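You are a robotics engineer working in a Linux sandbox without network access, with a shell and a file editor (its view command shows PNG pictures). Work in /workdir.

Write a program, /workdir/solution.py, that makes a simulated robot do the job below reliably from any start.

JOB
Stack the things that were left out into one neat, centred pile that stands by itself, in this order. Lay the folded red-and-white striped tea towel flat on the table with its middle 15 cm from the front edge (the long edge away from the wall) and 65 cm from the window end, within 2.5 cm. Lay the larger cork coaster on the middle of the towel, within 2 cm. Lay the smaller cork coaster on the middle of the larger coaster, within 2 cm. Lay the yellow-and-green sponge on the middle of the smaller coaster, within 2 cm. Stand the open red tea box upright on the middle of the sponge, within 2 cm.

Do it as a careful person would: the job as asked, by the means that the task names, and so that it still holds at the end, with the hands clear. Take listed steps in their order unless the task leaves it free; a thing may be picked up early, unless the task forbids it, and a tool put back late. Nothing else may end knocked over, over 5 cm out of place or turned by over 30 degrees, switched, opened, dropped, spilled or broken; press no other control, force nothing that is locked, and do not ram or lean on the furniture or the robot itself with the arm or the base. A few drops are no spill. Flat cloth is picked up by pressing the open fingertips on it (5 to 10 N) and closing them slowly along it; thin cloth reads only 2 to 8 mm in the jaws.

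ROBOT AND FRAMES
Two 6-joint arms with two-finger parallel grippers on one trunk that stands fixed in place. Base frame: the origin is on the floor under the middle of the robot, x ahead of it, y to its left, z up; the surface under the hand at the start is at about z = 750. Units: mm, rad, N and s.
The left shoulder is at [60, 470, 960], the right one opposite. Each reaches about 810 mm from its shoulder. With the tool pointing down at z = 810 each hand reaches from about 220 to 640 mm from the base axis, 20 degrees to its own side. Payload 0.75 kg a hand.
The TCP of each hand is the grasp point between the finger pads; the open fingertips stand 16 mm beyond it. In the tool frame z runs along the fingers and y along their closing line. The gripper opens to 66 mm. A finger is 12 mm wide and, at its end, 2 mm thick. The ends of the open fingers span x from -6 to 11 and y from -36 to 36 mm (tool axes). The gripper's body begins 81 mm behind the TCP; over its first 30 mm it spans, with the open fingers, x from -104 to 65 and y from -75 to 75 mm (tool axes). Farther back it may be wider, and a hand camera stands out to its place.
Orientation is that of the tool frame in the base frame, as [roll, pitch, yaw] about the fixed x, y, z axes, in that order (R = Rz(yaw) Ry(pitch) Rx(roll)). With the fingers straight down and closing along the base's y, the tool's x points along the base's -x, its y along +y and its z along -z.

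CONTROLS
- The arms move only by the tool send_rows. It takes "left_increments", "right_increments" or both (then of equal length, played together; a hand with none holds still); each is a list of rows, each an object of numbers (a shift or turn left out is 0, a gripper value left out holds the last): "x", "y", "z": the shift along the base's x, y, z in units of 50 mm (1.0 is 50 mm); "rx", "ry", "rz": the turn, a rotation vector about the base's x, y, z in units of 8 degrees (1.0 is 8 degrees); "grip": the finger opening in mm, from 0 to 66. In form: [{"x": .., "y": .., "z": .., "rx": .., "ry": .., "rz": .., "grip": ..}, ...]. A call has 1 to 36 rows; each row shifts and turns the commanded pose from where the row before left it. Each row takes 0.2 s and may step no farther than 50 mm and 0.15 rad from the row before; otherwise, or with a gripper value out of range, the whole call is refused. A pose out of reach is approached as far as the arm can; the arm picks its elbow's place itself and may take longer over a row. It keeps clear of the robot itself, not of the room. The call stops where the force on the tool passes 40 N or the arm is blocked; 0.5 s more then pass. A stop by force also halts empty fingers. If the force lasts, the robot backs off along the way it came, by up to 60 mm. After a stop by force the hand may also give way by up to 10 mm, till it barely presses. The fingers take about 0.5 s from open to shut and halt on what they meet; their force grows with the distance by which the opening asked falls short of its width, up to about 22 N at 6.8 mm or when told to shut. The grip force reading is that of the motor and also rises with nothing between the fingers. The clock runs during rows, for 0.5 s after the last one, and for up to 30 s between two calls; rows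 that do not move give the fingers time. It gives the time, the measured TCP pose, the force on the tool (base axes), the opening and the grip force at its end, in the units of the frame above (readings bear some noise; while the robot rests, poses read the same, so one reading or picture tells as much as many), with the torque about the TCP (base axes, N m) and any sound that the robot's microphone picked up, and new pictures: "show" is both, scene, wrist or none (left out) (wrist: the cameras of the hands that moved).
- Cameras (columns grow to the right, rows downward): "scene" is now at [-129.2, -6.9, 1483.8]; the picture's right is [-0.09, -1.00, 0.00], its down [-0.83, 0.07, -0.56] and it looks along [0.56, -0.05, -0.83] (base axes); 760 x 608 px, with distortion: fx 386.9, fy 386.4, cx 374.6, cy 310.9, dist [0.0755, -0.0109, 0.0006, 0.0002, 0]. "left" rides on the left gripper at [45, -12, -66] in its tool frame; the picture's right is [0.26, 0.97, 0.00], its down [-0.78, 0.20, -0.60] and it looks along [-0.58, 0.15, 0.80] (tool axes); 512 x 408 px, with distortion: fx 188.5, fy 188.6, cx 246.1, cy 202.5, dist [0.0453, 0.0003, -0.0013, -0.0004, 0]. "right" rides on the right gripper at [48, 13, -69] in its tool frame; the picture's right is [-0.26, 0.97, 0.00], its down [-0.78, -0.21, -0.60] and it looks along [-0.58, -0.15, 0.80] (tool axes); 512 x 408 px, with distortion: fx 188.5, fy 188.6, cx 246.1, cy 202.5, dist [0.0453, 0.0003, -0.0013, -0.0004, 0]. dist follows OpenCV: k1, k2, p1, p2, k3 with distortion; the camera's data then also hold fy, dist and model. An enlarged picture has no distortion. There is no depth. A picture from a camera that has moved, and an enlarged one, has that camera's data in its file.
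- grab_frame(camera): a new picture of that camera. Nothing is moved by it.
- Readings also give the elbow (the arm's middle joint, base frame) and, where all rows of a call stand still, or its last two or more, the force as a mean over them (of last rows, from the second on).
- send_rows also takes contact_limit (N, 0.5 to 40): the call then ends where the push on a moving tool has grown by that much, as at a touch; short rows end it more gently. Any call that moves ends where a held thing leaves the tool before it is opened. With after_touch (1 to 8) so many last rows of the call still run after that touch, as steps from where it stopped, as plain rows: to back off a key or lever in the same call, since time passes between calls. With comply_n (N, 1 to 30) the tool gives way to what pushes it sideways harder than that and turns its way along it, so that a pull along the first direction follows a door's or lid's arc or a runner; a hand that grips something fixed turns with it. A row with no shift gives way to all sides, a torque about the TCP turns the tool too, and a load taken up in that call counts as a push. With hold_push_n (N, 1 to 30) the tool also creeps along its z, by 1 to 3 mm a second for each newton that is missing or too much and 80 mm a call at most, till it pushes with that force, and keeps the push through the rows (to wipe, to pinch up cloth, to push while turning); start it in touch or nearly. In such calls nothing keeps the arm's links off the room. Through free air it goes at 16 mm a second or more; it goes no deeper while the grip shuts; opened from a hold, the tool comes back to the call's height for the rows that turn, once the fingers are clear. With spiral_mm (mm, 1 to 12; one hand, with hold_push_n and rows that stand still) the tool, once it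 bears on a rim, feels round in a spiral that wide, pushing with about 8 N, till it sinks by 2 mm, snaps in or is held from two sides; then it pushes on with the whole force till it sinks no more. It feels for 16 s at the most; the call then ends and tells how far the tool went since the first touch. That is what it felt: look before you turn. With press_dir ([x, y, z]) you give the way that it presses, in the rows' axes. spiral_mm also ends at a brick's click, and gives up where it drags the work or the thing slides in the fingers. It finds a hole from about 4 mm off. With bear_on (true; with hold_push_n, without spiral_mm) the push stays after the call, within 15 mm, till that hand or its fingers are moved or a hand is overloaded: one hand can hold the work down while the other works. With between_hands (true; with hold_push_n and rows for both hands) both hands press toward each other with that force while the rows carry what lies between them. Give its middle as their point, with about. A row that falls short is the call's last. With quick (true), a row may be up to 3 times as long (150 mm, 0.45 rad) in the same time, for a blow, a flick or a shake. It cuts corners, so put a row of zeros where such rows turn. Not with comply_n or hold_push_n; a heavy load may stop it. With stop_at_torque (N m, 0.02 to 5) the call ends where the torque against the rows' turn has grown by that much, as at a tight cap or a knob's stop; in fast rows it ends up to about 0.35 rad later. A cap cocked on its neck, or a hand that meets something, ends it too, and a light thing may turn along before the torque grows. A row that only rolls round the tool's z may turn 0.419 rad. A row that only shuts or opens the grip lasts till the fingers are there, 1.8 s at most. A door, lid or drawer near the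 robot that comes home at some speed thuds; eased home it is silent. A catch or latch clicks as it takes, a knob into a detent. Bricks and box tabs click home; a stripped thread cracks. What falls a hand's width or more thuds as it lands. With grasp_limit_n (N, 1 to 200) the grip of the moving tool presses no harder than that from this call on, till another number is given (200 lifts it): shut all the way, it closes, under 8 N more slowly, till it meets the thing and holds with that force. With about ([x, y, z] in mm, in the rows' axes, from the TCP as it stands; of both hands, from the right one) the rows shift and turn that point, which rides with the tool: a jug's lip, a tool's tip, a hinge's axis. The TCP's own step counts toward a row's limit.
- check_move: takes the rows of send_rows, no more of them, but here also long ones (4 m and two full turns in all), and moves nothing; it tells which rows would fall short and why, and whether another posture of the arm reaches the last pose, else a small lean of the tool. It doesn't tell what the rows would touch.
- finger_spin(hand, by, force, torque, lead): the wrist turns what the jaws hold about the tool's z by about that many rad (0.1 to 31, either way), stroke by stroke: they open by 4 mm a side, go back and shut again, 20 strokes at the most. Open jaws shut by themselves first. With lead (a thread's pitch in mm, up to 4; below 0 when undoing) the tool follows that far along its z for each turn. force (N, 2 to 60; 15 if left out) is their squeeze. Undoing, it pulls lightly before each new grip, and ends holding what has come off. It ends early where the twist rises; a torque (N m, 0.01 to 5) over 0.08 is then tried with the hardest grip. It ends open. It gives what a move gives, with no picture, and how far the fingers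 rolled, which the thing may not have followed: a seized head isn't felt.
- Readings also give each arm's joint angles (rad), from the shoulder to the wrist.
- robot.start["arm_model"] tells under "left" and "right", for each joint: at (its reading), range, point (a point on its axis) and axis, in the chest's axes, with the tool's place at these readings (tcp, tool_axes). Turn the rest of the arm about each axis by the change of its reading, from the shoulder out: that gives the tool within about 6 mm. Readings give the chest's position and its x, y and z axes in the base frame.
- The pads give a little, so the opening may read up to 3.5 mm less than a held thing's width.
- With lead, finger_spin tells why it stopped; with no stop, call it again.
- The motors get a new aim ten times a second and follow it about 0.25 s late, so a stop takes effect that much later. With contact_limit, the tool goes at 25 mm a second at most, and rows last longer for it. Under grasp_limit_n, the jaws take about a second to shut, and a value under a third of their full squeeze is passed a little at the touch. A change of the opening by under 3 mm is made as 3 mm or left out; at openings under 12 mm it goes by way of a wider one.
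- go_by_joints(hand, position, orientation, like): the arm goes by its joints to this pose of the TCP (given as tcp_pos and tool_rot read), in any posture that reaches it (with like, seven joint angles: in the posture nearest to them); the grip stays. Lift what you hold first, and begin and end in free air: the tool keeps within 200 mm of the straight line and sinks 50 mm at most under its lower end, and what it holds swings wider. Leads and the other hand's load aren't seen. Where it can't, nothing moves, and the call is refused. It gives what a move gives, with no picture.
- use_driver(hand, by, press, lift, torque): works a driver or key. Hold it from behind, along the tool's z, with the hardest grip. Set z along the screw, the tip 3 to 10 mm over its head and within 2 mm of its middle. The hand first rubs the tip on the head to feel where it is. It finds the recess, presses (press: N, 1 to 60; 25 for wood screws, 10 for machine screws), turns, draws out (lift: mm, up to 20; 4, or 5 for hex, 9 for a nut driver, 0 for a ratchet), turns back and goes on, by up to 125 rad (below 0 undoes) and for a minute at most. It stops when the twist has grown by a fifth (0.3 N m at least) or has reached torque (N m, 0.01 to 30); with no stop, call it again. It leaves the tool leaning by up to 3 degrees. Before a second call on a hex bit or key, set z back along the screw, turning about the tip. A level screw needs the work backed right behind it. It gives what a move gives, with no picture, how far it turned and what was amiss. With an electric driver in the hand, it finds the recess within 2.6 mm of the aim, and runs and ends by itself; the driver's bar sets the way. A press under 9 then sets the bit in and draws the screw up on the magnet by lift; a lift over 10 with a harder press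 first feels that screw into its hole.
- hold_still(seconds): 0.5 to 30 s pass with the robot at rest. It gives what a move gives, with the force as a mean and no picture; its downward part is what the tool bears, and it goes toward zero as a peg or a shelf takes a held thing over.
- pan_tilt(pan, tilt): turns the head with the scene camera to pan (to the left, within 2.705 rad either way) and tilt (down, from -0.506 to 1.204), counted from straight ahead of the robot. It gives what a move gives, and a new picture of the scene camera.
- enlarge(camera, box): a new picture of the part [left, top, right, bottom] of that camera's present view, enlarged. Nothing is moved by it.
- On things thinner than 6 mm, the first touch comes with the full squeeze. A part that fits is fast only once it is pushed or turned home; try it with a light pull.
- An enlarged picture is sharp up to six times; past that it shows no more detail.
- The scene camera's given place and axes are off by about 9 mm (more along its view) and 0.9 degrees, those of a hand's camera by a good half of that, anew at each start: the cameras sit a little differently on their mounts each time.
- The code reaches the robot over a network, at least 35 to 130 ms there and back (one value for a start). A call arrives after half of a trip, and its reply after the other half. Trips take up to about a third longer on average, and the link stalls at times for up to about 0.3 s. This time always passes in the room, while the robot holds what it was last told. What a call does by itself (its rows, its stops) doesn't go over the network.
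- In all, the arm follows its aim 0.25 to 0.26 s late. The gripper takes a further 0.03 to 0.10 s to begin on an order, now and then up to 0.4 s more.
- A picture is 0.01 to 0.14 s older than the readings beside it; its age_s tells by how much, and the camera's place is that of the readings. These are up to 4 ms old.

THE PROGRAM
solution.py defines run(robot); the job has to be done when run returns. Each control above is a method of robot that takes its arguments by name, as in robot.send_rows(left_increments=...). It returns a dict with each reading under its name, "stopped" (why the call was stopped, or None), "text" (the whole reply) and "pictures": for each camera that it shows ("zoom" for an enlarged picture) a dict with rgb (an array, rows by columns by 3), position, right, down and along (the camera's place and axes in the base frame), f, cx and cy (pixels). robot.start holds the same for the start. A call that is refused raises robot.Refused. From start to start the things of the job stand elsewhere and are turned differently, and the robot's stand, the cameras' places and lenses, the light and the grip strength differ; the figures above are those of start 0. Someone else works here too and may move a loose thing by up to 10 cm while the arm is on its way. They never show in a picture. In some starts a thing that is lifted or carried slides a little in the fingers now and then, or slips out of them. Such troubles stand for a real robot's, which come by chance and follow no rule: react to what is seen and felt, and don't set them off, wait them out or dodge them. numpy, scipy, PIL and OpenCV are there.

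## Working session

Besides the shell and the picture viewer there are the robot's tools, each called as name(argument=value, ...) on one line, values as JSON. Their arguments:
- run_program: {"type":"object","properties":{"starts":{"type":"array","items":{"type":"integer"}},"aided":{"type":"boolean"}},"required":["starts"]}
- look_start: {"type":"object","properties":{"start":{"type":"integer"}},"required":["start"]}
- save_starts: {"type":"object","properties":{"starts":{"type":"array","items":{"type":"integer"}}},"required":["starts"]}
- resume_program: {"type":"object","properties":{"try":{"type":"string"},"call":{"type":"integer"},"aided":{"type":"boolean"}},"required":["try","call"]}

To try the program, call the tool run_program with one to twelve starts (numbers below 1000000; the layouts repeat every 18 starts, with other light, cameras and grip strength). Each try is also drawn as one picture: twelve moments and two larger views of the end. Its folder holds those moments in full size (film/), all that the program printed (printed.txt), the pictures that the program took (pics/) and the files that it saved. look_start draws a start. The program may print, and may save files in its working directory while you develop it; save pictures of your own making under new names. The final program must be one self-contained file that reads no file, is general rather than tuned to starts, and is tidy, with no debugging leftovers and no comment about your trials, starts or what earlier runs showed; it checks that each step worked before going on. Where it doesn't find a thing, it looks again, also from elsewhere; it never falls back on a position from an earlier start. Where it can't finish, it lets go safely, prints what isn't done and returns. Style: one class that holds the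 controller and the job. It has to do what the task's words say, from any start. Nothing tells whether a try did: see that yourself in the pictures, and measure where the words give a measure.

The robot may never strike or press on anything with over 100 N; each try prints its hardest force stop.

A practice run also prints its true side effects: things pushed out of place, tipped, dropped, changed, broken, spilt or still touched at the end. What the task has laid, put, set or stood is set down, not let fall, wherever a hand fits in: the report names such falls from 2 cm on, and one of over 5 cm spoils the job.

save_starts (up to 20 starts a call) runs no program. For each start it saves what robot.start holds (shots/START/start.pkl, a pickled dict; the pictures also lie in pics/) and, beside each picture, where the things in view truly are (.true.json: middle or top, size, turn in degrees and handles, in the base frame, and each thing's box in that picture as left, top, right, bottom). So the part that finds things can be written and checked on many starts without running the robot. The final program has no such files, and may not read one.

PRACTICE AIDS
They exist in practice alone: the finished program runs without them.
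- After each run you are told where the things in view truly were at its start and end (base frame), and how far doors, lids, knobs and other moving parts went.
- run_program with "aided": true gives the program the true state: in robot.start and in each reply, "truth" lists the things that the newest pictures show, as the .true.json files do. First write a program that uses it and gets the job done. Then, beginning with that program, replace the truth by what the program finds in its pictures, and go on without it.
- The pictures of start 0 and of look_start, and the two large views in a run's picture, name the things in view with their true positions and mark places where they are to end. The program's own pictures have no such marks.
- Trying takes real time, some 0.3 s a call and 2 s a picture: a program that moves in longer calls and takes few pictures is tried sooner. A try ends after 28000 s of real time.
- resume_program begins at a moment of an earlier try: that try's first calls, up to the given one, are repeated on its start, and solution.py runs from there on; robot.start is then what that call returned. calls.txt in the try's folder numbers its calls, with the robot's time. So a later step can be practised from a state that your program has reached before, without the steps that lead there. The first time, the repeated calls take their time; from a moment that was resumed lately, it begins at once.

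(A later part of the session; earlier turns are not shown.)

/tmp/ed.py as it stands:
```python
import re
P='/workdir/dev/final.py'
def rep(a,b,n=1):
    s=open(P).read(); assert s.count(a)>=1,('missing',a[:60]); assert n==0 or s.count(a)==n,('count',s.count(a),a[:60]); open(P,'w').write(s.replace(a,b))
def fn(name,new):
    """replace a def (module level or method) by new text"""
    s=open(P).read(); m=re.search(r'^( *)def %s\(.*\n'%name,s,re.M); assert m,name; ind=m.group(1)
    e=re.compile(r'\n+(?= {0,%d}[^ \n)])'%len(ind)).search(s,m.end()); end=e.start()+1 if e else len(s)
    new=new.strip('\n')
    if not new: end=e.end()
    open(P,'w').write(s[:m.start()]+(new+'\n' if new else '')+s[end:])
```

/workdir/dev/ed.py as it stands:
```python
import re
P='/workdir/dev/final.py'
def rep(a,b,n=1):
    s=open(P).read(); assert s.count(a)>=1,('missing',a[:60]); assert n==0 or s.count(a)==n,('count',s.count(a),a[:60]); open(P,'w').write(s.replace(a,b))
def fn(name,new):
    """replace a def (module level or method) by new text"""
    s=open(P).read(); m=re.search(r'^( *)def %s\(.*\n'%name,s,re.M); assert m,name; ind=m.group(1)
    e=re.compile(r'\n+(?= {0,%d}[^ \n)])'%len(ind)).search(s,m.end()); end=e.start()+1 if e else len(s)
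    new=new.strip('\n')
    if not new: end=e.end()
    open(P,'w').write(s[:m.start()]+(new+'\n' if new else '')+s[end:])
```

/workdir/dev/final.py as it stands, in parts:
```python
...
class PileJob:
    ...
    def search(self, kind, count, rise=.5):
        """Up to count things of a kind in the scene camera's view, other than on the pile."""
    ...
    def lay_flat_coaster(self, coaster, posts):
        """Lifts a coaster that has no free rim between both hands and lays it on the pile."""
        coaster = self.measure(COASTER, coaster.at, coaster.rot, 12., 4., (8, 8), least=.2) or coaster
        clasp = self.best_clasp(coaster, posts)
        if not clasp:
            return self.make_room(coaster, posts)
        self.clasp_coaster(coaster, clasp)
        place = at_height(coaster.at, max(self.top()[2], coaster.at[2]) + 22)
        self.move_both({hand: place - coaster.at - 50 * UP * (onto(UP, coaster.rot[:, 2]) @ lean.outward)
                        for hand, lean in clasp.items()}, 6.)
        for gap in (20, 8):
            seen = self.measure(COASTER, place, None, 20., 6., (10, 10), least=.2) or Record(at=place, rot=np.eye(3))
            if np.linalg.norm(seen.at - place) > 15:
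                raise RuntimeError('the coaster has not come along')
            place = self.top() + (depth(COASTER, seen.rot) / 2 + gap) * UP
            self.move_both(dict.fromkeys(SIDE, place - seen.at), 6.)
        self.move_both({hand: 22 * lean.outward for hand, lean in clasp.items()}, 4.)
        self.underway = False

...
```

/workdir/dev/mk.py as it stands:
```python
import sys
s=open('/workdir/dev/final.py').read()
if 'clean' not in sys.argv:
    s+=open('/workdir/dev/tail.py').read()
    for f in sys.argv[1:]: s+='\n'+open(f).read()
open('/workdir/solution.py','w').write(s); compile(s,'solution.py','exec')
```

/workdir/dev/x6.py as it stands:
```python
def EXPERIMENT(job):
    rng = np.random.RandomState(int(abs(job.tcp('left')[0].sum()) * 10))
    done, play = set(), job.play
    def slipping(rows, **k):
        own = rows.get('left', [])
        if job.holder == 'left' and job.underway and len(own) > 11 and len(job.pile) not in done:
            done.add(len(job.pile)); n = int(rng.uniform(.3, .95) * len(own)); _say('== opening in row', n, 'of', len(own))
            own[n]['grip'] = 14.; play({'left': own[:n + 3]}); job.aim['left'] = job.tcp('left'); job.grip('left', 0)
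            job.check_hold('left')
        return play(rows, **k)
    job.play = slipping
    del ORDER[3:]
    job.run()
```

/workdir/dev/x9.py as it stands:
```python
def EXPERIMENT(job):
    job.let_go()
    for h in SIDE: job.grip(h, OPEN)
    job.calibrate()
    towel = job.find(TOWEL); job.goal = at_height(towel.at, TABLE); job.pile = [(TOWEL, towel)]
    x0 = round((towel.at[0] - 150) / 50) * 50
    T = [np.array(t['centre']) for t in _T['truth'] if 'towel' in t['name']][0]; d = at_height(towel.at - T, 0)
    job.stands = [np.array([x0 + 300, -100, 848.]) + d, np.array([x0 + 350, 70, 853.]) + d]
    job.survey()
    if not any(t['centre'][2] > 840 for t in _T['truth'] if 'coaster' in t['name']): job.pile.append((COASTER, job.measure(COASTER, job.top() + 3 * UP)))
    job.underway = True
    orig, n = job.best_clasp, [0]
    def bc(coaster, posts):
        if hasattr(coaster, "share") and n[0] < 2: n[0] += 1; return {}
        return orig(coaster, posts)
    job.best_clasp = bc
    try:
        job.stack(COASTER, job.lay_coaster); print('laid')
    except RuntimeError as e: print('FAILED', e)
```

```bash
cd /workdir; grep -E "^==|^!!|both| STOP|measure coaster.*<" runs/055_start87/log.txt | grep -v "let_go\|lay_coaster\|point_at" | cut -c1-165 | sed -n '3,60p'
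```

```text
 v46 measure coaster exp [442. 22.8 836.9] <[533. 32.9 764.2] yaw 2 tilt 101.0 sup 0.96 sh 0.79> TRUE [447.0, 51.0, 770.0] yaw -77.0 tilt 0
== lay_flat_coaster <[535.3 33. 765.1] yaw 13 tilt 16.3 sup 0.95 sh 0.79>
 v50 measure coaster exp [535.3 33. 765.1] <[536.1 34.5 763.7] yaw 15 tilt 16.2 sup 0.97 sh 0.80> TRUE [530.0, 31.0, 767.0] yaw -57.0 tilt 163
== clasp_coaster <[536.1 34.5 763.7] yaw 15 tilt 16.2 sup 0.97 sh 0.80> l out [0.3 1. ] z [19.6 -60.1 -77.5] w 12 r out [-0.3 -1. ] z [43.8 9.8 -89.4] w 12
 #77 both l [554.1 88.9 750.7] [5.3 5.2 4.5] F [-12. 12. 11.]
 #77 both r [526.6 -16. 762.2] [2.9 -1.3 3.9] F [-14. -19. 6.]
 #78 both l [554.3 86.8 750.8] [5.8 4.6 4.6] F [-13. 13. 12.]
 #78 both r [527.4 -13.1 762.3] [3.3 0.1 4. ] F [-15. -19. 6.]
 #79 both l [554.2 85.3 750.7] [6.1 4.6 4.5] F [-9. 11. 11.]
 #79 both r [527.6 -11.8 762.4] [3.1 -0. 4.1] F [-14. -19. 6.]
 #80 both l [554.4 85.3 750.6] [6.7 5.9 4.4] F [-15. 15. 11.]
 #80 both r [528.2 -11.8 762.2] [3.4 -1.4 3.9] F [-17. -23. 8.]
 #81 both l [552. 85.9 776.7] [4.5 6.4 -4.5] F [18. -6. -11.]
 #81 both r [529.3 -11.8 789. ] [4.5 -1.4 2.9] F [10. 11. -6.]
 v55 measure coaster exp [536.1 34.5 795.2] <[532.6 39.5 793.9] yaw -3 tilt 17.7 sup 0.98 sh 0.30> TRUE [530.0, 36.0, 793.0] yaw -56.0 tilt 162
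 #83 both l [469.5 99.4 788.1] [4. 5.5 -1. ] F [15. -6. -9.]
 #83 both r [445. -0.1 791.7] [2.4 -4. -2.1] F [12. 16. -6.]
 v56 measure coaster exp [450.4 54. 801.7] <[436.2 60.7 802.5] yaw 0 tilt 20.6 sup 0.83 sh 0.21> TRUE [447.0, 48.0, 801.0] yaw -55.0 tilt 163
!! lay_flat_coaster RuntimeError('the coaster has not come along')
 v68 measure coaster exp [449.3 65.1 776.1] <[449.6 48.8 776.1] yaw -1 tilt 0.0 sup 0.99 sh 0.48> TRUE [448.0, 58.0, 770.0] yaw -73.0 tilt 0
== lay_flat_coaster <[449.6 48.8 776.1] yaw -1 tilt 0.0 sup 0.99 sh 0.48>
 v71 measure coaster exp [449.6 48.8 776.1] <[449.4 48.8 776. ] yaw 10 tilt 0.7 sup 0.96 sh 0.47> TRUE [446.0, 45.0, 776.0] yaw -60.0 tilt 180
== clasp_coaster <[449.4 48.8 776. ] yaw 10 tilt 0.7 sup 0.96 sh 0.47> l out [0. 1.] z [0. -37.5 -92.7] w 12 r out [0. -1.] z [19.3 37.5 -90.7] w 12
 #124 both l [453.1 103.7 770.3] [3.6 3.8 2.1] F [-13. 15. 6.]
 #124 both r [451.8 -4.3 770.4] [2.3 -2. 0.7] F [-14. -18. 6.]
 #125 both l [454.4 103.2 770.2] [4.9 4.8 2. ] F [-14. 17. 6.]
 #125 both r [451.9 -4.6 770. ] [2.5 -3.7 0.4] F [-14. -20. 5.]
 #126 both l [452.6 103.7 786. ] [3.2 5.2 -4.8] F [2. 2. -9.]
 #126 both r [451.9 -4. 791.2] [2.4 -3.2 0.1] F [2. -0. -8.]
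 v76 measure coaster exp [449.4 48.8 798. ] <[445.4 46.9 797.8] yaw 2 tilt 4.2 sup 1.00 sh 0.25> TRUE [447.0, 43.0, 792.0] yaw -60.0 tilt 177
 #128 both l [455.7 121.2 786.1] [2.5 4.6 -2.8] F [16. -9. -7.]
 #128 both r [457. 13.1 789.8] [3.8 -4.4 0.5] F [-12. -18. 3.]
 v77 measure coaster exp [449.3 65.1 795.9] <[450. 62. 795.9] yaw -1 tilt 0.5 sup 1.00 sh 0.22> TRUE [451.0, 60.0, 791.0] yaw -59.0 tilt 178
 #130 both l [456.2 124.5 773.5] [3.6 4.7 -1.9] F [3. 0. 6.]
 #130 both r [456.9 16.4 777.4] [4.2 -4.1 1.7] F [-11. -17. 6.]
 #131 both l [453.5 141.4 774.8] [1. -0.2 -0.7] F [15. -11. -7.]
 #131 both r [452.3 -2.2 777.1] [-0.4 -0.8 1.4] F [13. 16. -7.]
 v80 measure coaster exp [449.3 65.1 776.1] <[453.9 65.8 776.1] yaw -4 tilt 0.0 sup 0.92 sh 0.41> TRUE [450.0, 63.0, 776.0] yaw -61.0 tilt 180
```

```bash
cd /workdir/dev; cat > /tmp/e.py <<'EOF'
from ed import *
rep("for gap in (20, 8):", "for gap, within in ((20, 15), (8, 30)):")
rep("if np.linalg.norm(seen.at - place) > 15:", "if np.linalg.norm(seen.at - place) > within:")
EOF
PYTHONPATH=. python3 /tmp/e.py; python3 mk.py x9.py
```

```text
(no output)
```

resume_program(try="054_start87", call=73, aided=true)

```text
start 87: the program ran to its end; ended at 275 s after 141 calls; force stops 0; side effects: none; picture: runs/056_start87/film.png
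truly, at the start (base frame, mm): folded tea towel middle [378.0, 381.0, 758.0], turned 174.0 degrees; table top [680.0, 150.0, 750.0], turned -90.0 degrees; coaster middle [600.0, -100.0, 848.0], turned -90.0 degrees; coaster middle [650.0, 70.0, 853.0], turned -90.0 degrees; sponge middle [558.0, 227.0, 766.0]; tea box middle [349.0, -275.0, 789.0], turned -90.0 degrees; mug middle [610.0, -82.0, 797.0], turned 90.0 degrees; blue ice cream ball middle [663.0, -220.0, 779.0], turned -10.0 degrees; green ice cream ball middle [681.0, -188.0, 779.0], turned -50.0 degrees; milk jug middle [668.0, 70.0, 800.0], turned 0.0 degrees; small bowl middle [700.0, -220.0, 773.0], turned -90.0 degrees; green ice cream ball middle [700.0, -221.0, 767.0], turned -90.0 degrees; green ice cream ball middle [718.0, -188.0, 779.0], turned -90.0 degrees; green ice cream ball middle [699.0, -245.0, 767.0], turned -50.0 degrees
truly, at the end (base frame, mm): folded tea towel middle [445.0, 49.0, 758.0], turned -176.0 degrees; table top [680.0, 150.0, 750.0], turned -90.0 degrees; coaster middle [445.0, 50.0, 770.0], turned -72.0 degrees; coaster middle [443.0, 48.0, 776.0], turned -109.0 degrees; sponge middle [558.0, 229.0, 766.0]; tea box middle [349.0, -275.0, 789.0], turned -90.0 degrees; mug middle [620.0, 445.0, 797.0], turned 110.0 degrees; paper straw middle [595.0, 680.0, 858.0], turned 145.0 degrees; tall glass middle [640.0, 550.0, 825.0], turned -90.0 degrees
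laid
```

```bash
cd /workdir; grep -E "^==|^!!| STOP|measure tea towel" runs/056_start87/log.txt | grep -v "let_go\|lay_coaster" | cut -c1-150 | head -40
```

```text
 v8 measure tea towel exp [454.9 54.9 758.6] <[454.9 52.9 758.7] yaw 1 tilt 0.2 sup 0.60 sh 0.60> TRUE [449.0, 52.0, 758.0] yaw 180.0 tilt 0
== lay_flat_coaster <[536. 33.3 764.3] yaw 148 tilt 16.3 sup 0.96 sh 0.80>
== make_room <[536.5 33.3 763.8] yaw 149 tilt 16.2 sup 0.97 sh 0.80>
== slide_towel <[454.9 52.9 758.7] yaw 1 tilt 0.2 sup 0.60 sh 0.60> [424.9 152.9 750. ]
 v29 measure tea towel exp [427.2 141.3 758.7] None TRUE [421.0, 138.0, 756.0] yaw 179.0 tilt 0
 v30 measure tea towel exp [454.9 52.9 758.7] None TRUE [419.0, 147.0, 758.0] yaw 178.0 tilt 0
 v32 measure tea towel exp [424.2 149.6 758.5] <[424.5 151.1 758.5] yaw -1 tilt 0.4 sup 0.67 sh 0.55> TRUE [419.0, 147.0, 758.0] yaw 178.0 tilt 0
== lay_flat_coaster <[534.5 90.8 759.2] yaw 176 tilt 10.6 sup 0.85 sh 0.85>
== make_room <[534.6 90.8 759.1] yaw -175 tilt 10.6 sup 0.86 sh 0.86>
== point_at left <[534.6 90.8 759.1] yaw -175 tilt 10.6 sup 0.86 sh 0.86> [470.9 73.8 759.1]
 v44 measure tea towel exp [424.5 151.1 758.5] <[455.4 150.9 758.5] yaw 6 tilt 0.4 sup 0.58 sh 0.58> TRUE [449.0, 150.0, 758.0] yaw -176.0 tilt 0
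== lay_flat_coaster <[571.6 100.6 758.9] yaw -11 tilt 10.6 sup 0.93 sh 0.93>
== clasp_coaster <[572.8 100.7 757.8] yaw -19 tilt 10.4 sup 0.89 sh 0.89> l out [0.3 1. ] z [8.9 -41.2 -90.7] w 12 r out [-0.3 -1. ] z [47. 42.3 -77.5
== point_at left <[572.8 100.7 757.8] yaw -19 tilt 10.4 sup 0.89 sh 0.89> [588.5 160.5 754.1]
== point_at right <[572.8 100.7 757.8] yaw -19 tilt 10.4 sup 0.89 sh 0.89> [557.1 40.8 761.5]
 v60 measure tea towel exp [455.4 150.9 758.5] <[453.2 154.2 758.4] yaw 4 tilt 0.6 sup 0.69 sh 0.69> TRUE [449.0, 150.0, 758.0] yaw -176.0 tilt 0
== slide_towel <[455.4 150.9 758.5] yaw 6 tilt 0.2> [454.9 52.9 750. ]
 v66 measure tea towel exp [460.9 59.6 758.5] <[462. 61. 758.5] yaw 5 tilt 0.3 sup 0.68 sh 0.49> TRUE [456.0, 61.0, 757.0] yaw -176.0 tilt 0
 v67 measure tea towel exp [456.9 53.7 758.5] <[456.6 54.1 758.5] yaw 5 tilt 0.4 sup 0.68 sh 0.49> TRUE [450.0, 54.0, 757.0] yaw -176.0 tilt 0
 v68 measure tea towel exp [455.4 150.9 758.5] None TRUE [445.0, 49.0, 758.0] yaw -176.0 tilt 0
 v70 measure tea towel exp [451.5 51.2 758.6] <[451.1 48.6 758.4] yaw 5 tilt 0.4 sup 0.65 sh 0.55> TRUE [445.0, 49.0, 758.0] yaw -176.0 tilt 0
```

```bash
cd /workdir/dev; python3 mk.py; cp final.py final_v7.py
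```

```text
(no output)
```

run_program(starts=[91,92,93,94,99,100])

```text
start 91: the program ran to its end; ended at 209 s after 140 calls; force stops 0; side effects: none; picture: runs/057_start91/film.png
truly, at the start (base frame, mm): folded tea towel middle [327.0, 249.0, 758.0], turned -161.0 degrees; table top [630.0, 150.0, 750.0], turned -90.0 degrees; coaster middle [550.0, -100.0, 848.0], turned -90.0 degrees; coaster middle [600.0, 70.0, 853.0], turned -90.0 degrees; sponge middle [517.0, 289.0, 766.0]; tea box middle [394.0, -282.0, 789.0], turned -90.0 degrees; mug middle [570.0, 445.0, 797.0], turned 110.0 degrees; milk jug middle [618.0, 70.0, 800.0], turned 0.0 degrees; mug middle [560.0, -82.0, 797.0], turned 90.0 degrees; opened yoghurt bottle middle [715.0, 350.0, 799.0], turned 80.0 degrees; tall glass middle [590.0, 550.0, 825.0], turned -90.0 degrees
truly, at the end (base frame, mm): folded tea towel middle [399.0, 52.0, 758.0], turned -169.0 degrees; table top [630.0, 150.0, 750.0], turned -90.0 degrees; coaster middle [397.0, 54.0, 769.0], turned -80.0 degrees; coaster middle [398.0, 51.0, 775.0], turned -91.0 degrees; sponge middle [399.0, 49.0, 794.0]; tea box middle [402.0, 43.0, 849.0], turned -96.0 degrees; mug middle [570.0, 445.0, 797.0], turned 110.0 degrees; paper straw middle [545.0, 680.0, 858.0], turned 145.0 degrees; tall glass middle [590.0, 550.0, 825.0], turned -90.0 degrees; cocoa biscuit middle [605.0, -459.0, 761.0], turned -90.0 degrees; pint glass middle [569.0, 661.0, 825.0], turned -90.0 degrees; paper straw middle [592.0, 682.0, 858.0], turned 48.0 degrees; cocoa biscuit middle [605.0, -511.0, 761.0], turned -86.0 degrees; side plate middle [625.0, -485.0, 760.0], turned -90.0 degrees; cocoa biscuit middle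 [645.0, -459.0, 761.0], turned -94.0 degrees
The pile stands.

start 92: the program ran to its end; ended at 214 s after 142 calls; force stops 0; side effects: none; picture: runs/057_start92/film.png
truly, at the start (base frame, mm): folded tea towel middle [328.0, 298.0, 758.0], turned -69.0 degrees; table top [630.0, 150.0, 750.0], turned -90.0 degrees; coaster middle [550.0, -100.0, 848.0], turned -90.0 degrees; coaster middle [600.0, 70.0, 853.0], turned -90.0 degrees; sponge middle [554.0, 256.0, 766.0]; tea box middle [405.0, -192.0, 789.0], turned -90.0 degrees; mug middle [560.0, -82.0, 797.0], turned 90.0 degrees; milk jug middle [618.0, 70.0, 800.0], turned 0.0 degrees; blue ice cream ball middle [613.0, -220.0, 779.0], turned -10.0 degrees; green ice cream ball middle [631.0, -188.0, 779.0], turned -50.0 degrees; mug middle [570.0, 445.0, 797.0], turned 110.0 degrees; blue ice cream ball middle [630.0, -208.0, 767.0], turned 110.0 degrees; green ice cream ball middle [628.0, -233.0, 767.0], turned 150.0 degrees; small bowl middle [650.0, -220.0, 773.0], turned -90.0 degrees; green ice cream ball middle [668.0, -188.0, 779.0], turned -90.0 degrees; green ice cream ball middle [650.0, -221.0, 767.0], turned -90.0 degrees
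truly, at the end (base frame, mm): folded tea towel middle [402.0, 53.0, 758.0], turned -88.0 degrees; table top [630.0, 150.0, 750.0], turned -90.0 degrees; coaster middle [400.0, 54.0, 769.0], turned -77.0 degrees; coaster middle [403.0, 51.0, 775.0], turned -92.0 degrees; sponge middle [404.0, 49.0, 794.0]; tea box middle [406.0, 49.0, 849.0], turned -95.0 degrees; mug middle [570.0, 445.0, 797.0], turned 110.0 degrees; tall glass middle [590.0, 550.0, 825.0], turned -90.0 degrees; cocoa biscuit middle [605.0, -459.0, 761.0], turned -90.0 degrees; pint glass middle [570.0, 661.0, 825.0], turned -90.0 degrees; cocoa biscuit middle [605.0, -511.0, 761.0], turned -86.0 degrees; paper straw middle [592.0, 682.0, 858.0], turned 48.0 degrees; side plate middle [625.0, -485.0, 760.0], turned -90.0 degrees; cocoa biscuit middle [645.0, -459.0, 761.0], turned -94.0 degrees
The pile stands.

start 93: the program ran to its end; ended at 219 s after 146 calls; force stops 0; side effects: none; picture: runs/057_start93/film.png
truly, at the start (base frame, mm): folded tea towel middle [375.0, 234.0, 758.0], turned -168.0 degrees; table top [630.0, 150.0, 750.0], turned -90.0 degrees; coaster middle [550.0, -100.0, 848.0], turned -90.0 degrees; coaster middle [600.0, 70.0, 853.0], turned -90.0 degrees; sponge middle [616.0, 193.0, 766.0]; tea box middle [370.0, -247.0, 789.0], turned -90.0 degrees; mug middle [560.0, -82.0, 797.0], turned 90.0 degrees; milk jug middle [618.0, 70.0, 800.0], turned 0.0 degrees; mug middle [570.0, 445.0, 797.0], turned 110.0 degrees; blue ice cream ball middle [613.0, -220.0, 779.0], turned -10.0 degrees; green ice cream ball middle [631.0, -188.0, 779.0], turned -50.0 degrees; blue ice cream ball middle [630.0, -208.0, 767.0], turned 110.0 degrees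; green ice cream ball middle [628.0, -233.0, 767.0], turned 150.0 degrees; small bowl middle [650.0, -220.0, 773.0], turned -90.0 degrees; green ice cream ball middle [650.0, -220.0, 767.0], turned -90.0 degrees; green ice cream ball middle [668.0, -188.0, 779.0], turned -90.0 degrees
truly, at the end (base frame, mm): folded tea towel middle [399.0, 51.0, 758.0], turned -179.0 degrees; table top [630.0, 150.0, 750.0], turned -90.0 degrees; coaster middle [399.0, 49.0, 769.0], turned -74.0 degrees; coaster middle [402.0, 42.0, 775.0], turned -90.0 degrees; sponge middle [407.0, 44.0, 794.0]; tea box middle [407.0, 41.0, 849.0], turned -83.0 degrees; mug middle [570.0, 445.0, 797.0], turned 110.0 degrees; tall glass middle [590.0, 550.0, 825.0], turned -90.0 degrees; paper straw middle [545.0, 680.0, 858.0], turned 145.0 degrees; cocoa biscuit middle [605.0, -459.0, 761.0], turned -90.0 degrees; pint glass middle [569.0, 661.0, 825.0], turned -90.0 degrees; cocoa biscuit middle [605.0, -511.0, 761.0], turned -86.0 degrees; paper straw middle [598.0, 671.0, 858.0], turned 15.0 degrees; paper straw middle [592.0, 682.0, 858.0], turned 48.0 degrees; side plate middle [625.0, -485.0, 760.0], turned -90.0 degrees; cocoa biscuit middle [645.0, -459.0, 761.0], turned -94.0 degrees
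truly, parts that move: window handle turns from 0 (shut) to 90 (open) degrees: 0 at the start, 0 to 0 on the way, 0 at the end; syrup pump slides from 0 (shut) to 13 (open) mm: -0 at the start, -0 to -0 on the way, -0 at the end
The pile stands.

start 94: the program ran to its end; ended at 209 s after 146 calls; force stops 0; side effects: none; picture: runs/057_start94/film.png
truly, at the start (base frame, mm): folded tea towel middle [378.0, 308.0, 758.0], turned 117.0 degrees; table top [630.0, 150.0, 750.0], turned -90.0 degrees; coaster middle [550.0, -100.0, 848.0], turned -90.0 degrees; coaster middle [600.0, 70.0, 853.0], turned -90.0 degrees; sponge middle [609.0, 296.0, 766.0]; tea box middle [466.0, -229.0, 789.0], turned -90.0 degrees; mug middle [570.0, 445.0, 797.0], turned 110.0 degrees; milk jug middle [618.0, 70.0, 800.0], turned 0.0 degrees; mug middle [560.0, -82.0, 797.0], turned 90.0 degrees; opened yoghurt bottle middle [715.0, 350.0, 799.0], turned 80.0 degrees; tall glass middle [590.0, 550.0, 825.0], turned -90.0 degrees
truly, at the end (base frame, mm): folded tea towel middle [403.0, 51.0, 758.0], turned 96.0 degrees; table top [630.0, 150.0, 750.0], turned -90.0 degrees; coaster middle [400.0, 53.0, 769.0], turned -74.0 degrees; coaster middle [405.0, 53.0, 775.0], turned -88.0 degrees; sponge middle [409.0, 51.0, 794.0]; tea box middle [409.0, 48.0, 849.0], turned -97.0 degrees; mug middle [570.0, 445.0, 797.0], turned 110.0 degrees; tall glass middle [590.0, 550.0, 825.0], turned -90.0 degrees; paper straw middle [545.0, 680.0, 858.0], turned 145.0 degrees; paper straw middle [552.0, 686.0, 858.0], turned 134.0 degrees; cocoa biscuit middle [605.0, -459.0, 761.0], turned -90.0 degrees; pint glass middle [570.0, 661.0, 825.0], turned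 -90.0 degrees; cocoa biscuit middle [605.0, -511.0, 761.0], turned -86.0 degrees; paper straw middle [592.0, 682.0, 858.0], turned 48.0 degrees; side plate middle [625.0, -485.0, 760.0], turned -90.0 degrees; cocoa biscuit middle [645.0, -459.0, 761.0], turned -94.0 degrees
truly, parts that move: syrup pump slides from 0 (shut) to 13 (open) mm: -0 at the start, -0 to -0 on the way, -0 at the end
The pile stands.

start 99: the program ran to its end; ended at 226 s after 153 calls; force stops 0; side effects: none; picture: runs/057_start99/film.png
truly, at the start (base frame, mm): folded tea towel middle [412.0, 314.0, 758.0], turned -76.0 degrees; table top [680.0, 150.0, 750.0], turned -90.0 degrees; coaster middle [600.0, -100.0, 848.0], turned -90.0 degrees; coaster middle [650.0, 70.0, 853.0], turned -90.0 degrees; sponge middle [581.0, 247.0, 766.0]; tea box middle [335.0, -327.0, 789.0], turned -90.0 degrees; milk jug middle [668.0, 70.0, 800.0], turned 0.0 degrees; mug middle [620.0, 445.0, 797.0], turned 110.0 degrees; mug middle [610.0, -82.0, 797.0], turned 90.0 degrees
truly, at the end (base frame, mm): folded tea towel middle [450.0, 53.0, 758.0], turned -90.0 degrees; table top [680.0, 150.0, 750.0], turned -90.0 degrees; coaster middle [447.0, 57.0, 769.0], turned -78.0 degrees; coaster middle [450.0, 53.0, 775.0], turned -92.0 degrees; sponge middle [451.0, 53.0, 794.0]; tea box middle [453.0, 52.0, 849.0], turned -94.0 degrees; window handle middle [296.0, -699.0, 1287.0], turned to 0.0 degrees (shut 0.0, open 90.0); mug middle [620.0, 445.0, 797.0], turned 110.0 degrees; tall glass middle [640.0, 550.0, 825.0], turned -90.0 degrees
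truly, parts that move: window handle turns from 0 (shut) to 90 (open) degrees: 0 at the start, 0 to 0 on the way, 0 at the end
Looking again, as the tea towel is not where it was.
The pile stands.

start 100: the program ran to its end; ended at 247 s after 173 calls; force stops 0; side effects: none; picture: runs/057_start100/film.png
truly, at the start (base frame, mm): folded tea towel middle [402.0, 191.0, 758.0], turned 7.0 degrees; table top [680.0, 150.0, 750.0], turned -90.0 degrees; coaster middle [600.0, -100.0, 848.0], turned -90.0 degrees; coaster middle [650.0, 70.0, 853.0], turned -90.0 degrees; sponge middle [647.0, 310.0, 766.0]; tea box middle [454.0, -124.0, 789.0], turned -90.0 degrees; mug middle [610.0, -82.0, 797.0], turned 90.0 degrees; milk jug middle [668.0, 70.0, 800.0], turned 0.0 degrees; mug middle [620.0, 445.0, 797.0], turned 110.0 degrees; blue ice cream ball middle [663.0, -220.0, 779.0], turned -10.0 degrees; green ice cream ball middle [681.0, -188.0, 779.0], turned -50.0 degrees
truly, at the end (base frame, mm): folded tea towel middle [450.0, 47.0, 758.0], turned -1.0 degrees; table top [680.0, 150.0, 750.0], turned -90.0 degrees; coaster middle [449.0, 53.0, 769.0], turned -72.0 degrees; coaster middle [453.0, 53.0, 775.0], turned -87.0 degrees; sponge middle [448.0, 52.0, 794.0]; tea box middle [448.0, 50.0, 849.0], turned -87.0 degrees; window handle middle [296.0, -699.0, 1287.0], turned to 0.0 degrees (shut 0.0, open 90.0); mug middle [620.0, 445.0, 797.0], turned 110.0 degrees; tall glass middle [640.0, 550.0, 825.0], turned -90.0 degrees
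truly, parts that move: window handle turns from 0 (shut) to 90 (open) degrees: 0 at the start, 0 to 0 on the way, 0 at the end
The pile stands.
```

```bash
cd /workdir; cat > dev/margins.py <<'EOF'
import glob,re,sys,collections,numpy as np
D=collections.defaultdict(list)
for f in sorted(sum((glob.glob(f'/workdir/runs/{a}*/log.txt') for a in sys.argv[1:]),[])):
    ctx='calib'; r=f.split('/')[-2][9:]
    if r=='87': continue
    for l in open(f):
        if l.startswith('=='): ctx=l.split()[1]
        m=re.match(r' v\d+ (measure|look) (tea towel|coaster|sponge|tea box) (.*)',l)
        if m:
            s=re.search(r'sup ([\d.]+) sh ([\d.]+)',m.group(3))
            D[(ctx,m.group(1),m.group(2))].append((float(s.group(2)),float(s.group(1)),r) if s else (0,0,r))
for k,v in D.items():
    ok=sorted(x for x in v if x[0]); print(k,len(v),'none',[x[2] for x in v if not x[0]][:8],'min sh',ok[:2],'min sup',min(x[1] for x in ok))
EOF
python3 dev/margins.py 049 054 057; grep -E "^==" runs/057_start100/log.txt | cut -c1-60 | grep -v let_go | tr '\n' ';'
```

```text
('calib', 'measure', 'sponge') 17 none [] min sh [(0.98, 0.98, '89'), (0.99, 0.99, '100')] min sup 0.98
('calib', 'measure', 'tea towel') 17 none [] min sh [(0.67, 0.67, '83'), (0.71, 0.71, '91')] min sup 0.67
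('slide_towel', 'measure', 'tea towel') 49 none [] min sh [(0.46, 0.95, '83'), (0.48, 0.68, '91')] min sup 0.68
('let_go', 'measure', 'tea towel') 89 none ['99'] min sh [(0.47, 0.71, '88'), (0.5, 0.75, '93')] min sup 0.59
('let_go', 'measure', 'coaster') 123 none ['77', '77', '78', '78', '78', '79', '80', '80'] min sh [(0.23, 1.0, '80'), (0.34, 0.96, '99')] min sup 0.93
('pinch_coaster', 'look', 'coaster') 102 none [] min sh [(0.87, 0.87, '86'), (0.88, 0.88, '100')] min sup 0.87
('lower', 'measure', 'coaster') 68 none [] min sh [(0.37, 0.97, '89'), (0.4, 1.0, '92')] min sup 0.89
('let_go', 'measure', 'sponge') 35 none [] min sh [(0.96, 0.96, '79'), (0.96, 0.96, '86')] min sup 0.96
('take_sponge', 'look', 'sponge') 36 none [] min sh [(0.71, 0.96, '100'), (0.73, 0.98, '84')] min sup 0.96
('lower', 'measure', 'sponge') 36 none [] min sh [(0.43, 1.0, '93'), (0.44, 0.92, '93')] min sup 0.77
('release_sponge', 'measure', 'sponge') 36 none [] min sh [(0.4, 1.0, '93'), (0.44, 1.0, '77')] min sup 0.96
('let_go', 'measure', 'tea box') 35 none ['84'] min sh [(0.74, 0.74, '79'), (0.75, 0.75, '85')] min sup 0.74
('lay_box', 'look', 'sponge') 17 none [] min sh [(0.88, 0.99, '93'), (0.94, 0.99, '77')] min sup 0.98
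('lay_box', 'measure', 'tea box') 17 none [] min sh [(0.51, 0.68, '86'), (0.55, 0.73, '90')] min sup 0.68
('lower', 'measure', 'tea box') 34 none [] min sh [(0.32, 0.59, '84'), (0.35, 0.62, '84')] min sup 0.59
('lay_towel', 'measure', 'tea towel') 8 none [] min sh [(0.7, 0.97, '83'), (0.7, 0.97, '83')] min sup 0.94
('lay_towel', 'look', 'tea towel') 4 none [] min sh [(0.67, 0.67, '84'), (0.73, 0.75, '90')] min sup 0.67
== lay_towel <[403.1 179.7 758.6] yaw 7 tilt 0.5 sup 0.98 sh;== slide_towel <[403.1 179.7 758.6] yaw 7 tilt 0.5 sup 0.98 ;== lay_coaster <[600.2 -111.1 848.7] yaw -9 tilt 0.0 sup 0.9;== pinch_coaster left <[600.2 -111.1 848.7] yaw -9 tilt 0.0 ;== set_down_coaster left <[0. 0. 41.] yaw 0 tilt 90.0> -0.87;== lower left coaster <[0. 0. 41.] yaw 0 tilt 90.0>;== lay_coaster <[653.1 58.9 850.9] yaw -2 tilt 0.0 sup 1.00 ;== pinch_coaster left <[653.1 58.9 850.9] yaw -2 tilt 0.0 su;== set_down_coaster left <[0. 0. 41.] yaw 0 tilt 90.0> -0.87;== lower left coaster <[0. 0. 41.] yaw 0 tilt 90.0>;== lay_sponge <[647.4 298. 766. ] yaw 90 tilt 0.0 sup 0.98 s;== take_sponge <[647.4 298. 766. ] yaw 90 tilt 0.0 sup 0.98 ;== lower left sponge <[-30.8 9.7 2.6] yaw 131 tilt 154.0>;== release_sponge <[-17.5 26.1 1.9] yaw 126 tilt 152.8>;== lay_sponge <[434.7 37.5 794.7] yaw 83 tilt 0.0 sup 0.98 s;== take_sponge <[434.7 37.5 794.7] yaw 83 tilt 0.0 sup 0.98 ;== lower left sponge <[-31.3 -10.8 0.1] yaw 46 tilt 166.0>;== release_sponge <[-32.5 -6.5 9.6] yaw 54 tilt 157.1>;== lay_box <[455.6 -135.8 788.9] yaw 89 tilt 0.1 sup 0.85 sh;== lower right tea box <[7.5 -29.1 11.3] yaw 180 tilt 151.9>;
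```

```bash
cd /workdir; sed -n '/== take_sponge/,/== lay_sponge/p' runs/057_start100/log.txt | cut -c1-135 | head -40; grep "measure tea box" runs/049_start84/log.txt | cut -c1-150
```

```text
== take_sponge <[647.4 298. 766. ] yaw 90 tilt 0.0 sup 0.98 sh 0.98>
 #85 swing_to l [614.3 249.2 932.7] [-0.1 -0.8 0.7] F [-26. 15. -4.] op 66.0 0.0 [30 49 37 -25 86 75]
 #86 grip l [614.9 249.1 933. ] F [-24. 14. -4.] op 66.0 0.2 [30 49 37 -25 86 75]
 #87 move l [628.4 264.1 835.3] [-0.1 0. 3.4] F [4. -3. 5.] op 66.0 0.0 [28 54 48 -26 72 80]
 v36 look sponge off [2.4 8.4 3.6] skew [-2.1 0.7 1. ] sup 0.99 sh 0.98 mount 0.70 [-2.4 7. 4.2]
 #89 move l [627.1 265.3 793.7] [-1.4 1.2 -0.3] F [5. -2. 5.] op 66.0 0.1 [28 56 52 -29 67 82]
 v37 look sponge off [2.8 7. 3.8] skew [-2.2 0.7 1.2] sup 0.99 sh 0.82 mount 0.70 [-2.4 7. 4.2]
 #91 move l [627.1 262.3 757.9] [-1.5 -1.8 -0.1] F [-9. 5. 5.] op 66.0 0.0 [28 60 50 -30 65 83]
 #92 move l [632.5 270.4 755. ] [-0.3 2. -2.9] F [-20. 9. 4.] op 66.0 0.2 [28 61 49 -30 65 82]
 #93 grip l [633.5 270.9 754.7] F [-11. 5. 5.] op 37.1 3.1 [27 61 49 -30 65 82]
 #94 move l [633.7 270.4 785.8] [0.2 -0.5 3.1] F [16. -8. -9.] op 37.1 3.6 [27 58 48 -29 68 80]
 #95 move l [427. 308.1 788. ] [3.5 -3.8 5.3] F [12. -4. -8.] op 37.1 3.0 [17 16 128 41 16 -68]
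 #96 move l [423.6 244.6 780.6] [0.1 0.3 -2.1] F [-11. 6. 5.] op 37.1 3.1 [28 20 123 23 14 -41]
 #97 move l [421.9 244. 810.3] [-1.6 -0.3 0.8] F [0. -0. -11.] op 37.1 2.9 [28 16 122 17 19 -35]
== lower left sponge <[-30.8 9.7 2.6] yaw 131 tilt 154.0>
 #98 move l [462.9 71. 806.2] [-1.6 3.7 -3.3] F [-24. 18. 1.] op 37.1 3.0 [36 58 44 23 85 -105]
 #99 move l [466. 65.7 808.3] [1.5 -1.6 -1.2] F [-25. 18. 1.] op 37.1 3.2 [36 58 42 23 85 -105]
 #100 move l [467.6 64.9 815.8] [3.1 -2.4 6.3] F [29. -20. -4.] op 37.1 3.0 [36 58 43 23 85 -105]
 #101 move l [465.1 66.8 805.9] [0.6 -0.5 -3.6] F [4. -1. 4.] op 37.1 2.7 [36 58 43 23 85 -105]
 v38 measure sponge exp [451.1 39.8 817. ] <[471.9 36.3 811.7] yaw -87 tilt 0.6 sup 0.90 sh 0.67> 
 watch <[-17.2 26.6 2.2] yaw 128 tilt 153.8>
 #103 move l [444.4 72.5 798.4] [-1.2 1.4 -2.6] F [25. -19. -6.] op 37.1 3.0 [36 55 51 23 82 -109]
 #104 move l [442.9 72.2 801.5] [-2.7 1.1 0.5] F [7. -6. -8.] op 37.1 2.7 [37 54 52 23 82 -109]
 #105 move l [445.5 72.1 804.9] [-0.1 1. 3.9] F [-22. 14. 2.] op 37.1 3.4 [36 55 51 24 83 -109]
 #106 move l [444.2 71.6 799.9] [-1.4 0.5 -1.1] F [1. 0. 4.] op 37.1 3.0 [37 55 51 23 82 -109]
 v39 measure sponge exp [449.3 40.8 805.6] <[448.8 41.1 805.9] yaw -89 tilt 1.5 sup 0.84 sh 0.65> 
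 watch <[-17.5 26.1 1.9] yaw 126 tilt 152.8>
 #108 move l [444.7 71.1 788.1] [-1.8 0.4 -1.9] F [-14. 10. 4.] op 37.1 3.1 [36 56 51 25 81 -111]
== release_sponge <[-17.5 26.1 1.9] yaw 126 tilt 152.8>
 #109 grip l [445.6 70.5 788. ] F [-11. 9. 3.] op 66.0 0.0 [36 56 51 25 81 -111]
 v40 measure sponge exp [450.6 40.3 794.8] <[434.7 37.4 794.7] yaw -97 tilt 0.5 sup 0.96 sh 0.85> 
 #111 move l [455.9 80.4 791.2] [0.8 -0. 0.1] F [-22. 14. 2.] op 66.0 0.1 [35 57 49 24 83 -111]
 #112 move l [462.2 84.9 811.6] [1. -0.8 1.6] F [1. -2. -8.] op 66.0 0.1 [34 56 47 24 86 -111]
 v41 measure sponge exp [434.7 37.4 794.7] <[434.7 37.5 794.7] yaw -97 tilt 0.5 sup 0.99 sh 0.99> 
== let_go
 #114 move l [479.9 97.8 856.4] [2.5 -0.9 4.7] F [0. -1. -6.] op 66.0 0.0 [32 56 39 23 94 -109]
 #115 move l [462.6 113.4 952.7] [1.4 -1. 2.3] F [0. -1. -8.] op 66.0 0.0 [32 47 37 24 103 -106]
 #116 swing_to l [321. 430.3 1054.8] [1. 0.3 -0.2] F [13. -2. 7.] op 66.0 0.0 [8 -17 106 0 91 8]
 v42 measure tea towel exp [450.7 37. 758.5] <[450.7 37.2 758.6] yaw -1 tilt 0.8 sup 0.86 sh 0.86> 
 v43 measure sponge exp [450.6 40.3 794.8] <[434.7 37.5 794.7] yaw 83 tilt 0.0 sup 0.98 sh 0.98> 
 v51 measure tea box exp [287.8 49.2 789.1] None 
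 v52 measure tea box exp [267. -251.4 788.9] <[266.9 -252.3 788.7] yaw 90 tilt 0.1 sup 0.82 sh 0.82> 
 v54 measure tea box exp [266.9 -252.3 788.7] <[267.1 -254. 788.6] yaw 91 tilt 0.1 sup 0.80 sh 0.58> 
 v55 measure tea box exp [335.6 48.9 871.6] <[336.2 52.1 872.8] yaw 94 tilt 1.0 sup 0.62 sh 0.35> 
 v56 measure tea box exp [335.3 49.4 857.1] <[335.5 49.4 857.1] yaw 95 tilt 0.1 sup 0.59 sh 0.32> 
 v57 measure tea box exp [336. 48.7 849.4] <[335.8 45.1 849.5] yaw 93 tilt 0.1 sup 0.77 sh 0.77> 
```

```bash
cd /workdir/dev; python3 mk.py x6.py
```

```text
(no output)
```

run_program(starts=[0,3,15,13], aided=true)

```text
start 0: the program ran to its end; ended at 270 s after 196 calls; force stops 0; side effects: mat was dropped, not set down; coaster was let fall 11 cm into its place; picture: runs/058_start0/film.png
truly, at the start (base frame, mm): folded tea towel middle [289.0, 324.0, 758.0], turned 66.0 degrees; table top [580.0, 150.0, 750.0], turned -90.0 degrees; coaster middle [500.0, -100.0, 848.0], turned -90.0 degrees; coaster middle [550.0, 70.0, 853.0], turned -90.0 degrees; sponge middle [575.0, 260.0, 766.0]; tea box middle [395.0, -156.0, 789.0], turned -90.0 degrees; mug middle [510.0, -82.0, 797.0], turned 90.0 degrees; milk jug middle [568.0, 70.0, 800.0], turned 0.0 degrees; mug middle [520.0, 445.0, 797.0], turned 110.0 degrees; green ice cream ball middle [581.0, -188.0, 779.0], turned -50.0 degrees; blue ice cream ball middle [563.0, -220.0, 779.0], turned -10.0 degrees; blue ice cream ball middle [580.0, -208.0, 767.0], turned 110.0 degrees; green ice cream ball middle [578.0, -233.0, 767.0], turned 150.0 degrees; green ice cream ball middle [618.0, -188.0, 779.0], turned -90.0 degrees; small bowl middle [600.0, -220.0, 773.0], turned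 -90.0 degrees; green ice cream ball middle [600.0, -220.0, 767.0], turned -90.0 degrees
truly, at the end (base frame, mm): folded tea towel middle [359.0, 45.0, 758.0], turned 87.0 degrees; table top [580.0, 150.0, 750.0], turned -90.0 degrees; coaster middle [358.0, 51.0, 770.0], turned -74.0 degrees; coaster middle [354.0, 50.0, 776.0], turned -146.0 degrees; sponge middle [575.0, 260.0, 766.0]; tea box middle [395.0, -156.0, 789.0], turned -90.0 degrees; mug middle [520.0, 445.0, 797.0], turned 110.0 degrees; tall glass middle [540.0, 550.0, 825.0], turned -90.0 degrees; paper straw middle [495.0, 680.0, 858.0], turned 145.0 degrees; paper straw middle [502.0, 686.0, 858.0], turned 134.0 degrees; cocoa biscuit middle [555.0, -459.0, 761.0], turned -90.0 degrees; paper straw middle [548.0, 671.0, 858.0], turned 15.0 degrees; paper straw middle [542.0, 682.0, 858.0], turned 48.0 degrees; cocoa biscuit middle [555.0, -511.0, 761.0], turned -86.0 degrees; pint glass middle [519.0, 661.0, 825.0], turned -90.0 degrees; side plate middle [575.0, -485.0, 760.0], turned -90.0 degrees
Looking again, as the left hand has lost its hold.
Looking again, as the left hand has lost its hold.
The pile stands.

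start 3: the program ran to its end; ended at 360 s after 265 calls; force stops 2, the hardest at 40 N; side effects: coaster was dropped, not set down; coaster was let fall 6 cm into its place; picture: runs/058_start3/film.png
truly, at the start (base frame, mm): folded tea towel middle [375.0, 234.0, 758.0], turned -168.0 degrees; table top [630.0, 150.0, 750.0], turned -90.0 degrees; coaster middle [550.0, -100.0, 848.0], turned -90.0 degrees; coaster middle [600.0, 70.0, 853.0], turned -90.0 degrees; sponge middle [616.0, 193.0, 766.0]; tea box middle [370.0, -247.0, 789.0], turned -90.0 degrees; mug middle [560.0, -82.0, 797.0], turned 90.0 degrees; blue ice cream ball middle [613.0, -220.0, 779.0], turned -10.0 degrees; green ice cream ball middle [631.0, -188.0, 779.0], turned -50.0 degrees; milk jug middle [618.0, 70.0, 800.0], turned 0.0 degrees; mug middle [570.0, 445.0, 797.0], turned 110.0 degrees; blue ice cream ball middle [630.0, -208.0, 767.0], turned 110.0 degrees; small bowl middle [650.0, -220.0, 773.0], turned -90.0 degrees; green ice cream ball middle [650.0, -220.0, 767.0], turned -90.0 degrees; green ice cream ball middle [668.0, -188.0, 779.0], turned -90.0 degrees; green ice cream ball middle [649.0, -245.0, 767.0], turned -50.0 degrees
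truly, at the end (base frame, mm): folded tea towel middle [408.0, 73.0, 758.0], turned 179.0 degrees; table top [630.0, 150.0, 750.0], turned -90.0 degrees; coaster middle [405.0, 47.0, 770.0], turned -120.0 degrees; coaster middle [413.0, 53.0, 776.0], turned -74.0 degrees; sponge middle [616.0, 193.0, 766.0]; tea box middle [389.0, -198.0, 789.0], turned -94.0 degrees; milk jug middle [618.0, 70.0, 800.0], turned 0.0 degrees; mug middle [568.0, -83.0, 797.0], turned 82.0 degrees; green ice cream ball middle [631.0, -188.0, 779.0], turned -50.0 degrees; blue ice cream ball middle [613.0, -220.0, 779.0], turned -10.0 degrees; blue ice cream ball middle [630.0, -208.0, 767.0], turned 110.0 degrees; green ice cream ball middle [668.0, -188.0, 779.0], turned -90.0 degrees; small bowl middle [650.0, -220.0, 773.0], turned -90.0 degrees; green ice cream ball middle [650.0, -220.0, 767.0], turned -90.0 degrees; green ice cream ball middle [671.0, -208.0, 767.0], turned 30.0 degrees; mug middle [570.0, 445.0, 797.0], turned 110.0 degrees
Looking again, as the left hand has lost its hold.
Looking again, as the left hand has lost its hold.
Looking again, as the coaster is not between the hands.
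Looking again, as the coaster has not come along.
Looking again, as the coaster is not where it was.
Not done, as an arm was stopped (stopped in row 6 (left hand): the force on the tool passed its limit at 40 N (the readings are from after the stop) (hand on the other arm); the commanded pose is now the measured one).
Not in its place: coaster.

start 15: the program ran to its end; ended at 215 s after 157 calls; force stops 0; side effects: mat was dropped, not set down; coaster was let fall 10 cm into its place; picture: runs/058_start15/film.png
truly, at the start (base frame, mm): folded tea towel middle [378.0, 381.0, 758.0], turned 174.0 degrees; table top [680.0, 150.0, 750.0], turned -90.0 degrees; coaster middle [600.0, -100.0, 848.0], turned -90.0 degrees; coaster middle [650.0, 70.0, 853.0], turned -90.0 degrees; sponge middle [558.0, 227.0, 766.0]; tea box middle [349.0, -275.0, 789.0], turned -90.0 degrees; mug middle [620.0, 445.0, 797.0], turned 110.0 degrees; mug middle [610.0, -82.0, 797.0], turned 90.0 degrees; milk jug middle [668.0, 70.0, 800.0], turned 0.0 degrees; tall glass middle [640.0, 550.0, 825.0], turned -90.0 degrees; opened yoghurt bottle middle [765.0, 350.0, 799.0], turned 80.0 degrees; blue ice cream ball middle [663.0, -220.0, 779.0], turned -10.0 degrees; green ice cream ball middle [681.0, -188.0, 779.0], turned -50.0 degrees; paper straw middle [622.0, 631.0, 858.0], turned -84.0 degrees; blue ice cream ball middle [680.0, -208.0, 767.0], turned 110.0 degrees
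truly, at the end (base frame, mm): folded tea towel middle [451.0, 47.0, 758.0], turned 178.0 degrees; table top [680.0, 150.0, 750.0], turned -90.0 degrees; coaster middle [449.0, 50.0, 770.0], turned -81.0 degrees; coaster middle [444.0, 51.0, 776.0], turned -98.0 degrees; sponge middle [558.0, 227.0, 766.0]; tea box middle [349.0, -275.0, 789.0], turned -90.0 degrees; mug middle [620.0, 445.0, 797.0], turned 110.0 degrees; tall glass middle [640.0, 550.0, 825.0], turned -90.0 degrees
Looking again, as the left hand has lost its hold.
Looking again, as the left hand has lost its hold.
The pile stands.

start 13: the program ran to its end; ended at 209 s after 158 calls; force stops 0; side effects: mat was dropped, not set down; coaster was let fall 9 cm into its place; picture: runs/058_start13/film.png
truly, at the start (base frame, mm): folded tea towel middle [404.0, 159.0, 758.0], turned 0.0 degrees; table top [630.0, 150.0, 750.0], turned -90.0 degrees; coaster middle [550.0, -100.0, 848.0], turned -90.0 degrees; coaster middle [600.0, 70.0, 853.0], turned -90.0 degrees; sponge middle [597.0, 293.0, 766.0]; tea box middle [320.0, -222.0, 789.0], turned -90.0 degrees; mug middle [560.0, -82.0, 797.0], turned 90.0 degrees; milk jug middle [618.0, 70.0, 800.0], turned 0.0 degrees
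truly, at the end (base frame, mm): folded tea towel middle [401.0, 45.0, 758.0], turned -1.0 degrees; table top [630.0, 150.0, 750.0], turned -90.0 degrees; coaster middle [395.0, 51.0, 770.0], turned -81.0 degrees; coaster middle [393.0, 51.0, 776.0], turned -45.0 degrees; sponge middle [597.0, 293.0, 766.0]; tea box middle [320.0, -222.0, 789.0], turned -90.0 degrees; mug middle [570.0, 445.0, 797.0], turned 110.0 degrees; tall glass middle [590.0, 550.0, 825.0], turned -90.0 degrees; cocoa biscuit middle [605.0, -459.0, 761.0], turned -90.0 degrees; cocoa biscuit middle [605.0, -511.0, 761.0], turned -86.0 degrees; pint glass middle [570.0, 661.0, 825.0], turned -90.0 degrees; side plate middle [625.0, -485.0, 760.0], turned -90.0 degrees; cocoa biscuit middle [645.0, -459.0, 761.0], turned -94.0 degrees
truly, parts that move: window handle turns from 0 (shut) to 90 (open) degrees: 0 at the start, 0 to 0 on the way, 0 at the end
Looking again, as the left hand has lost its hold.
Looking again, as the left hand has lost its hold.
The pile stands.
```

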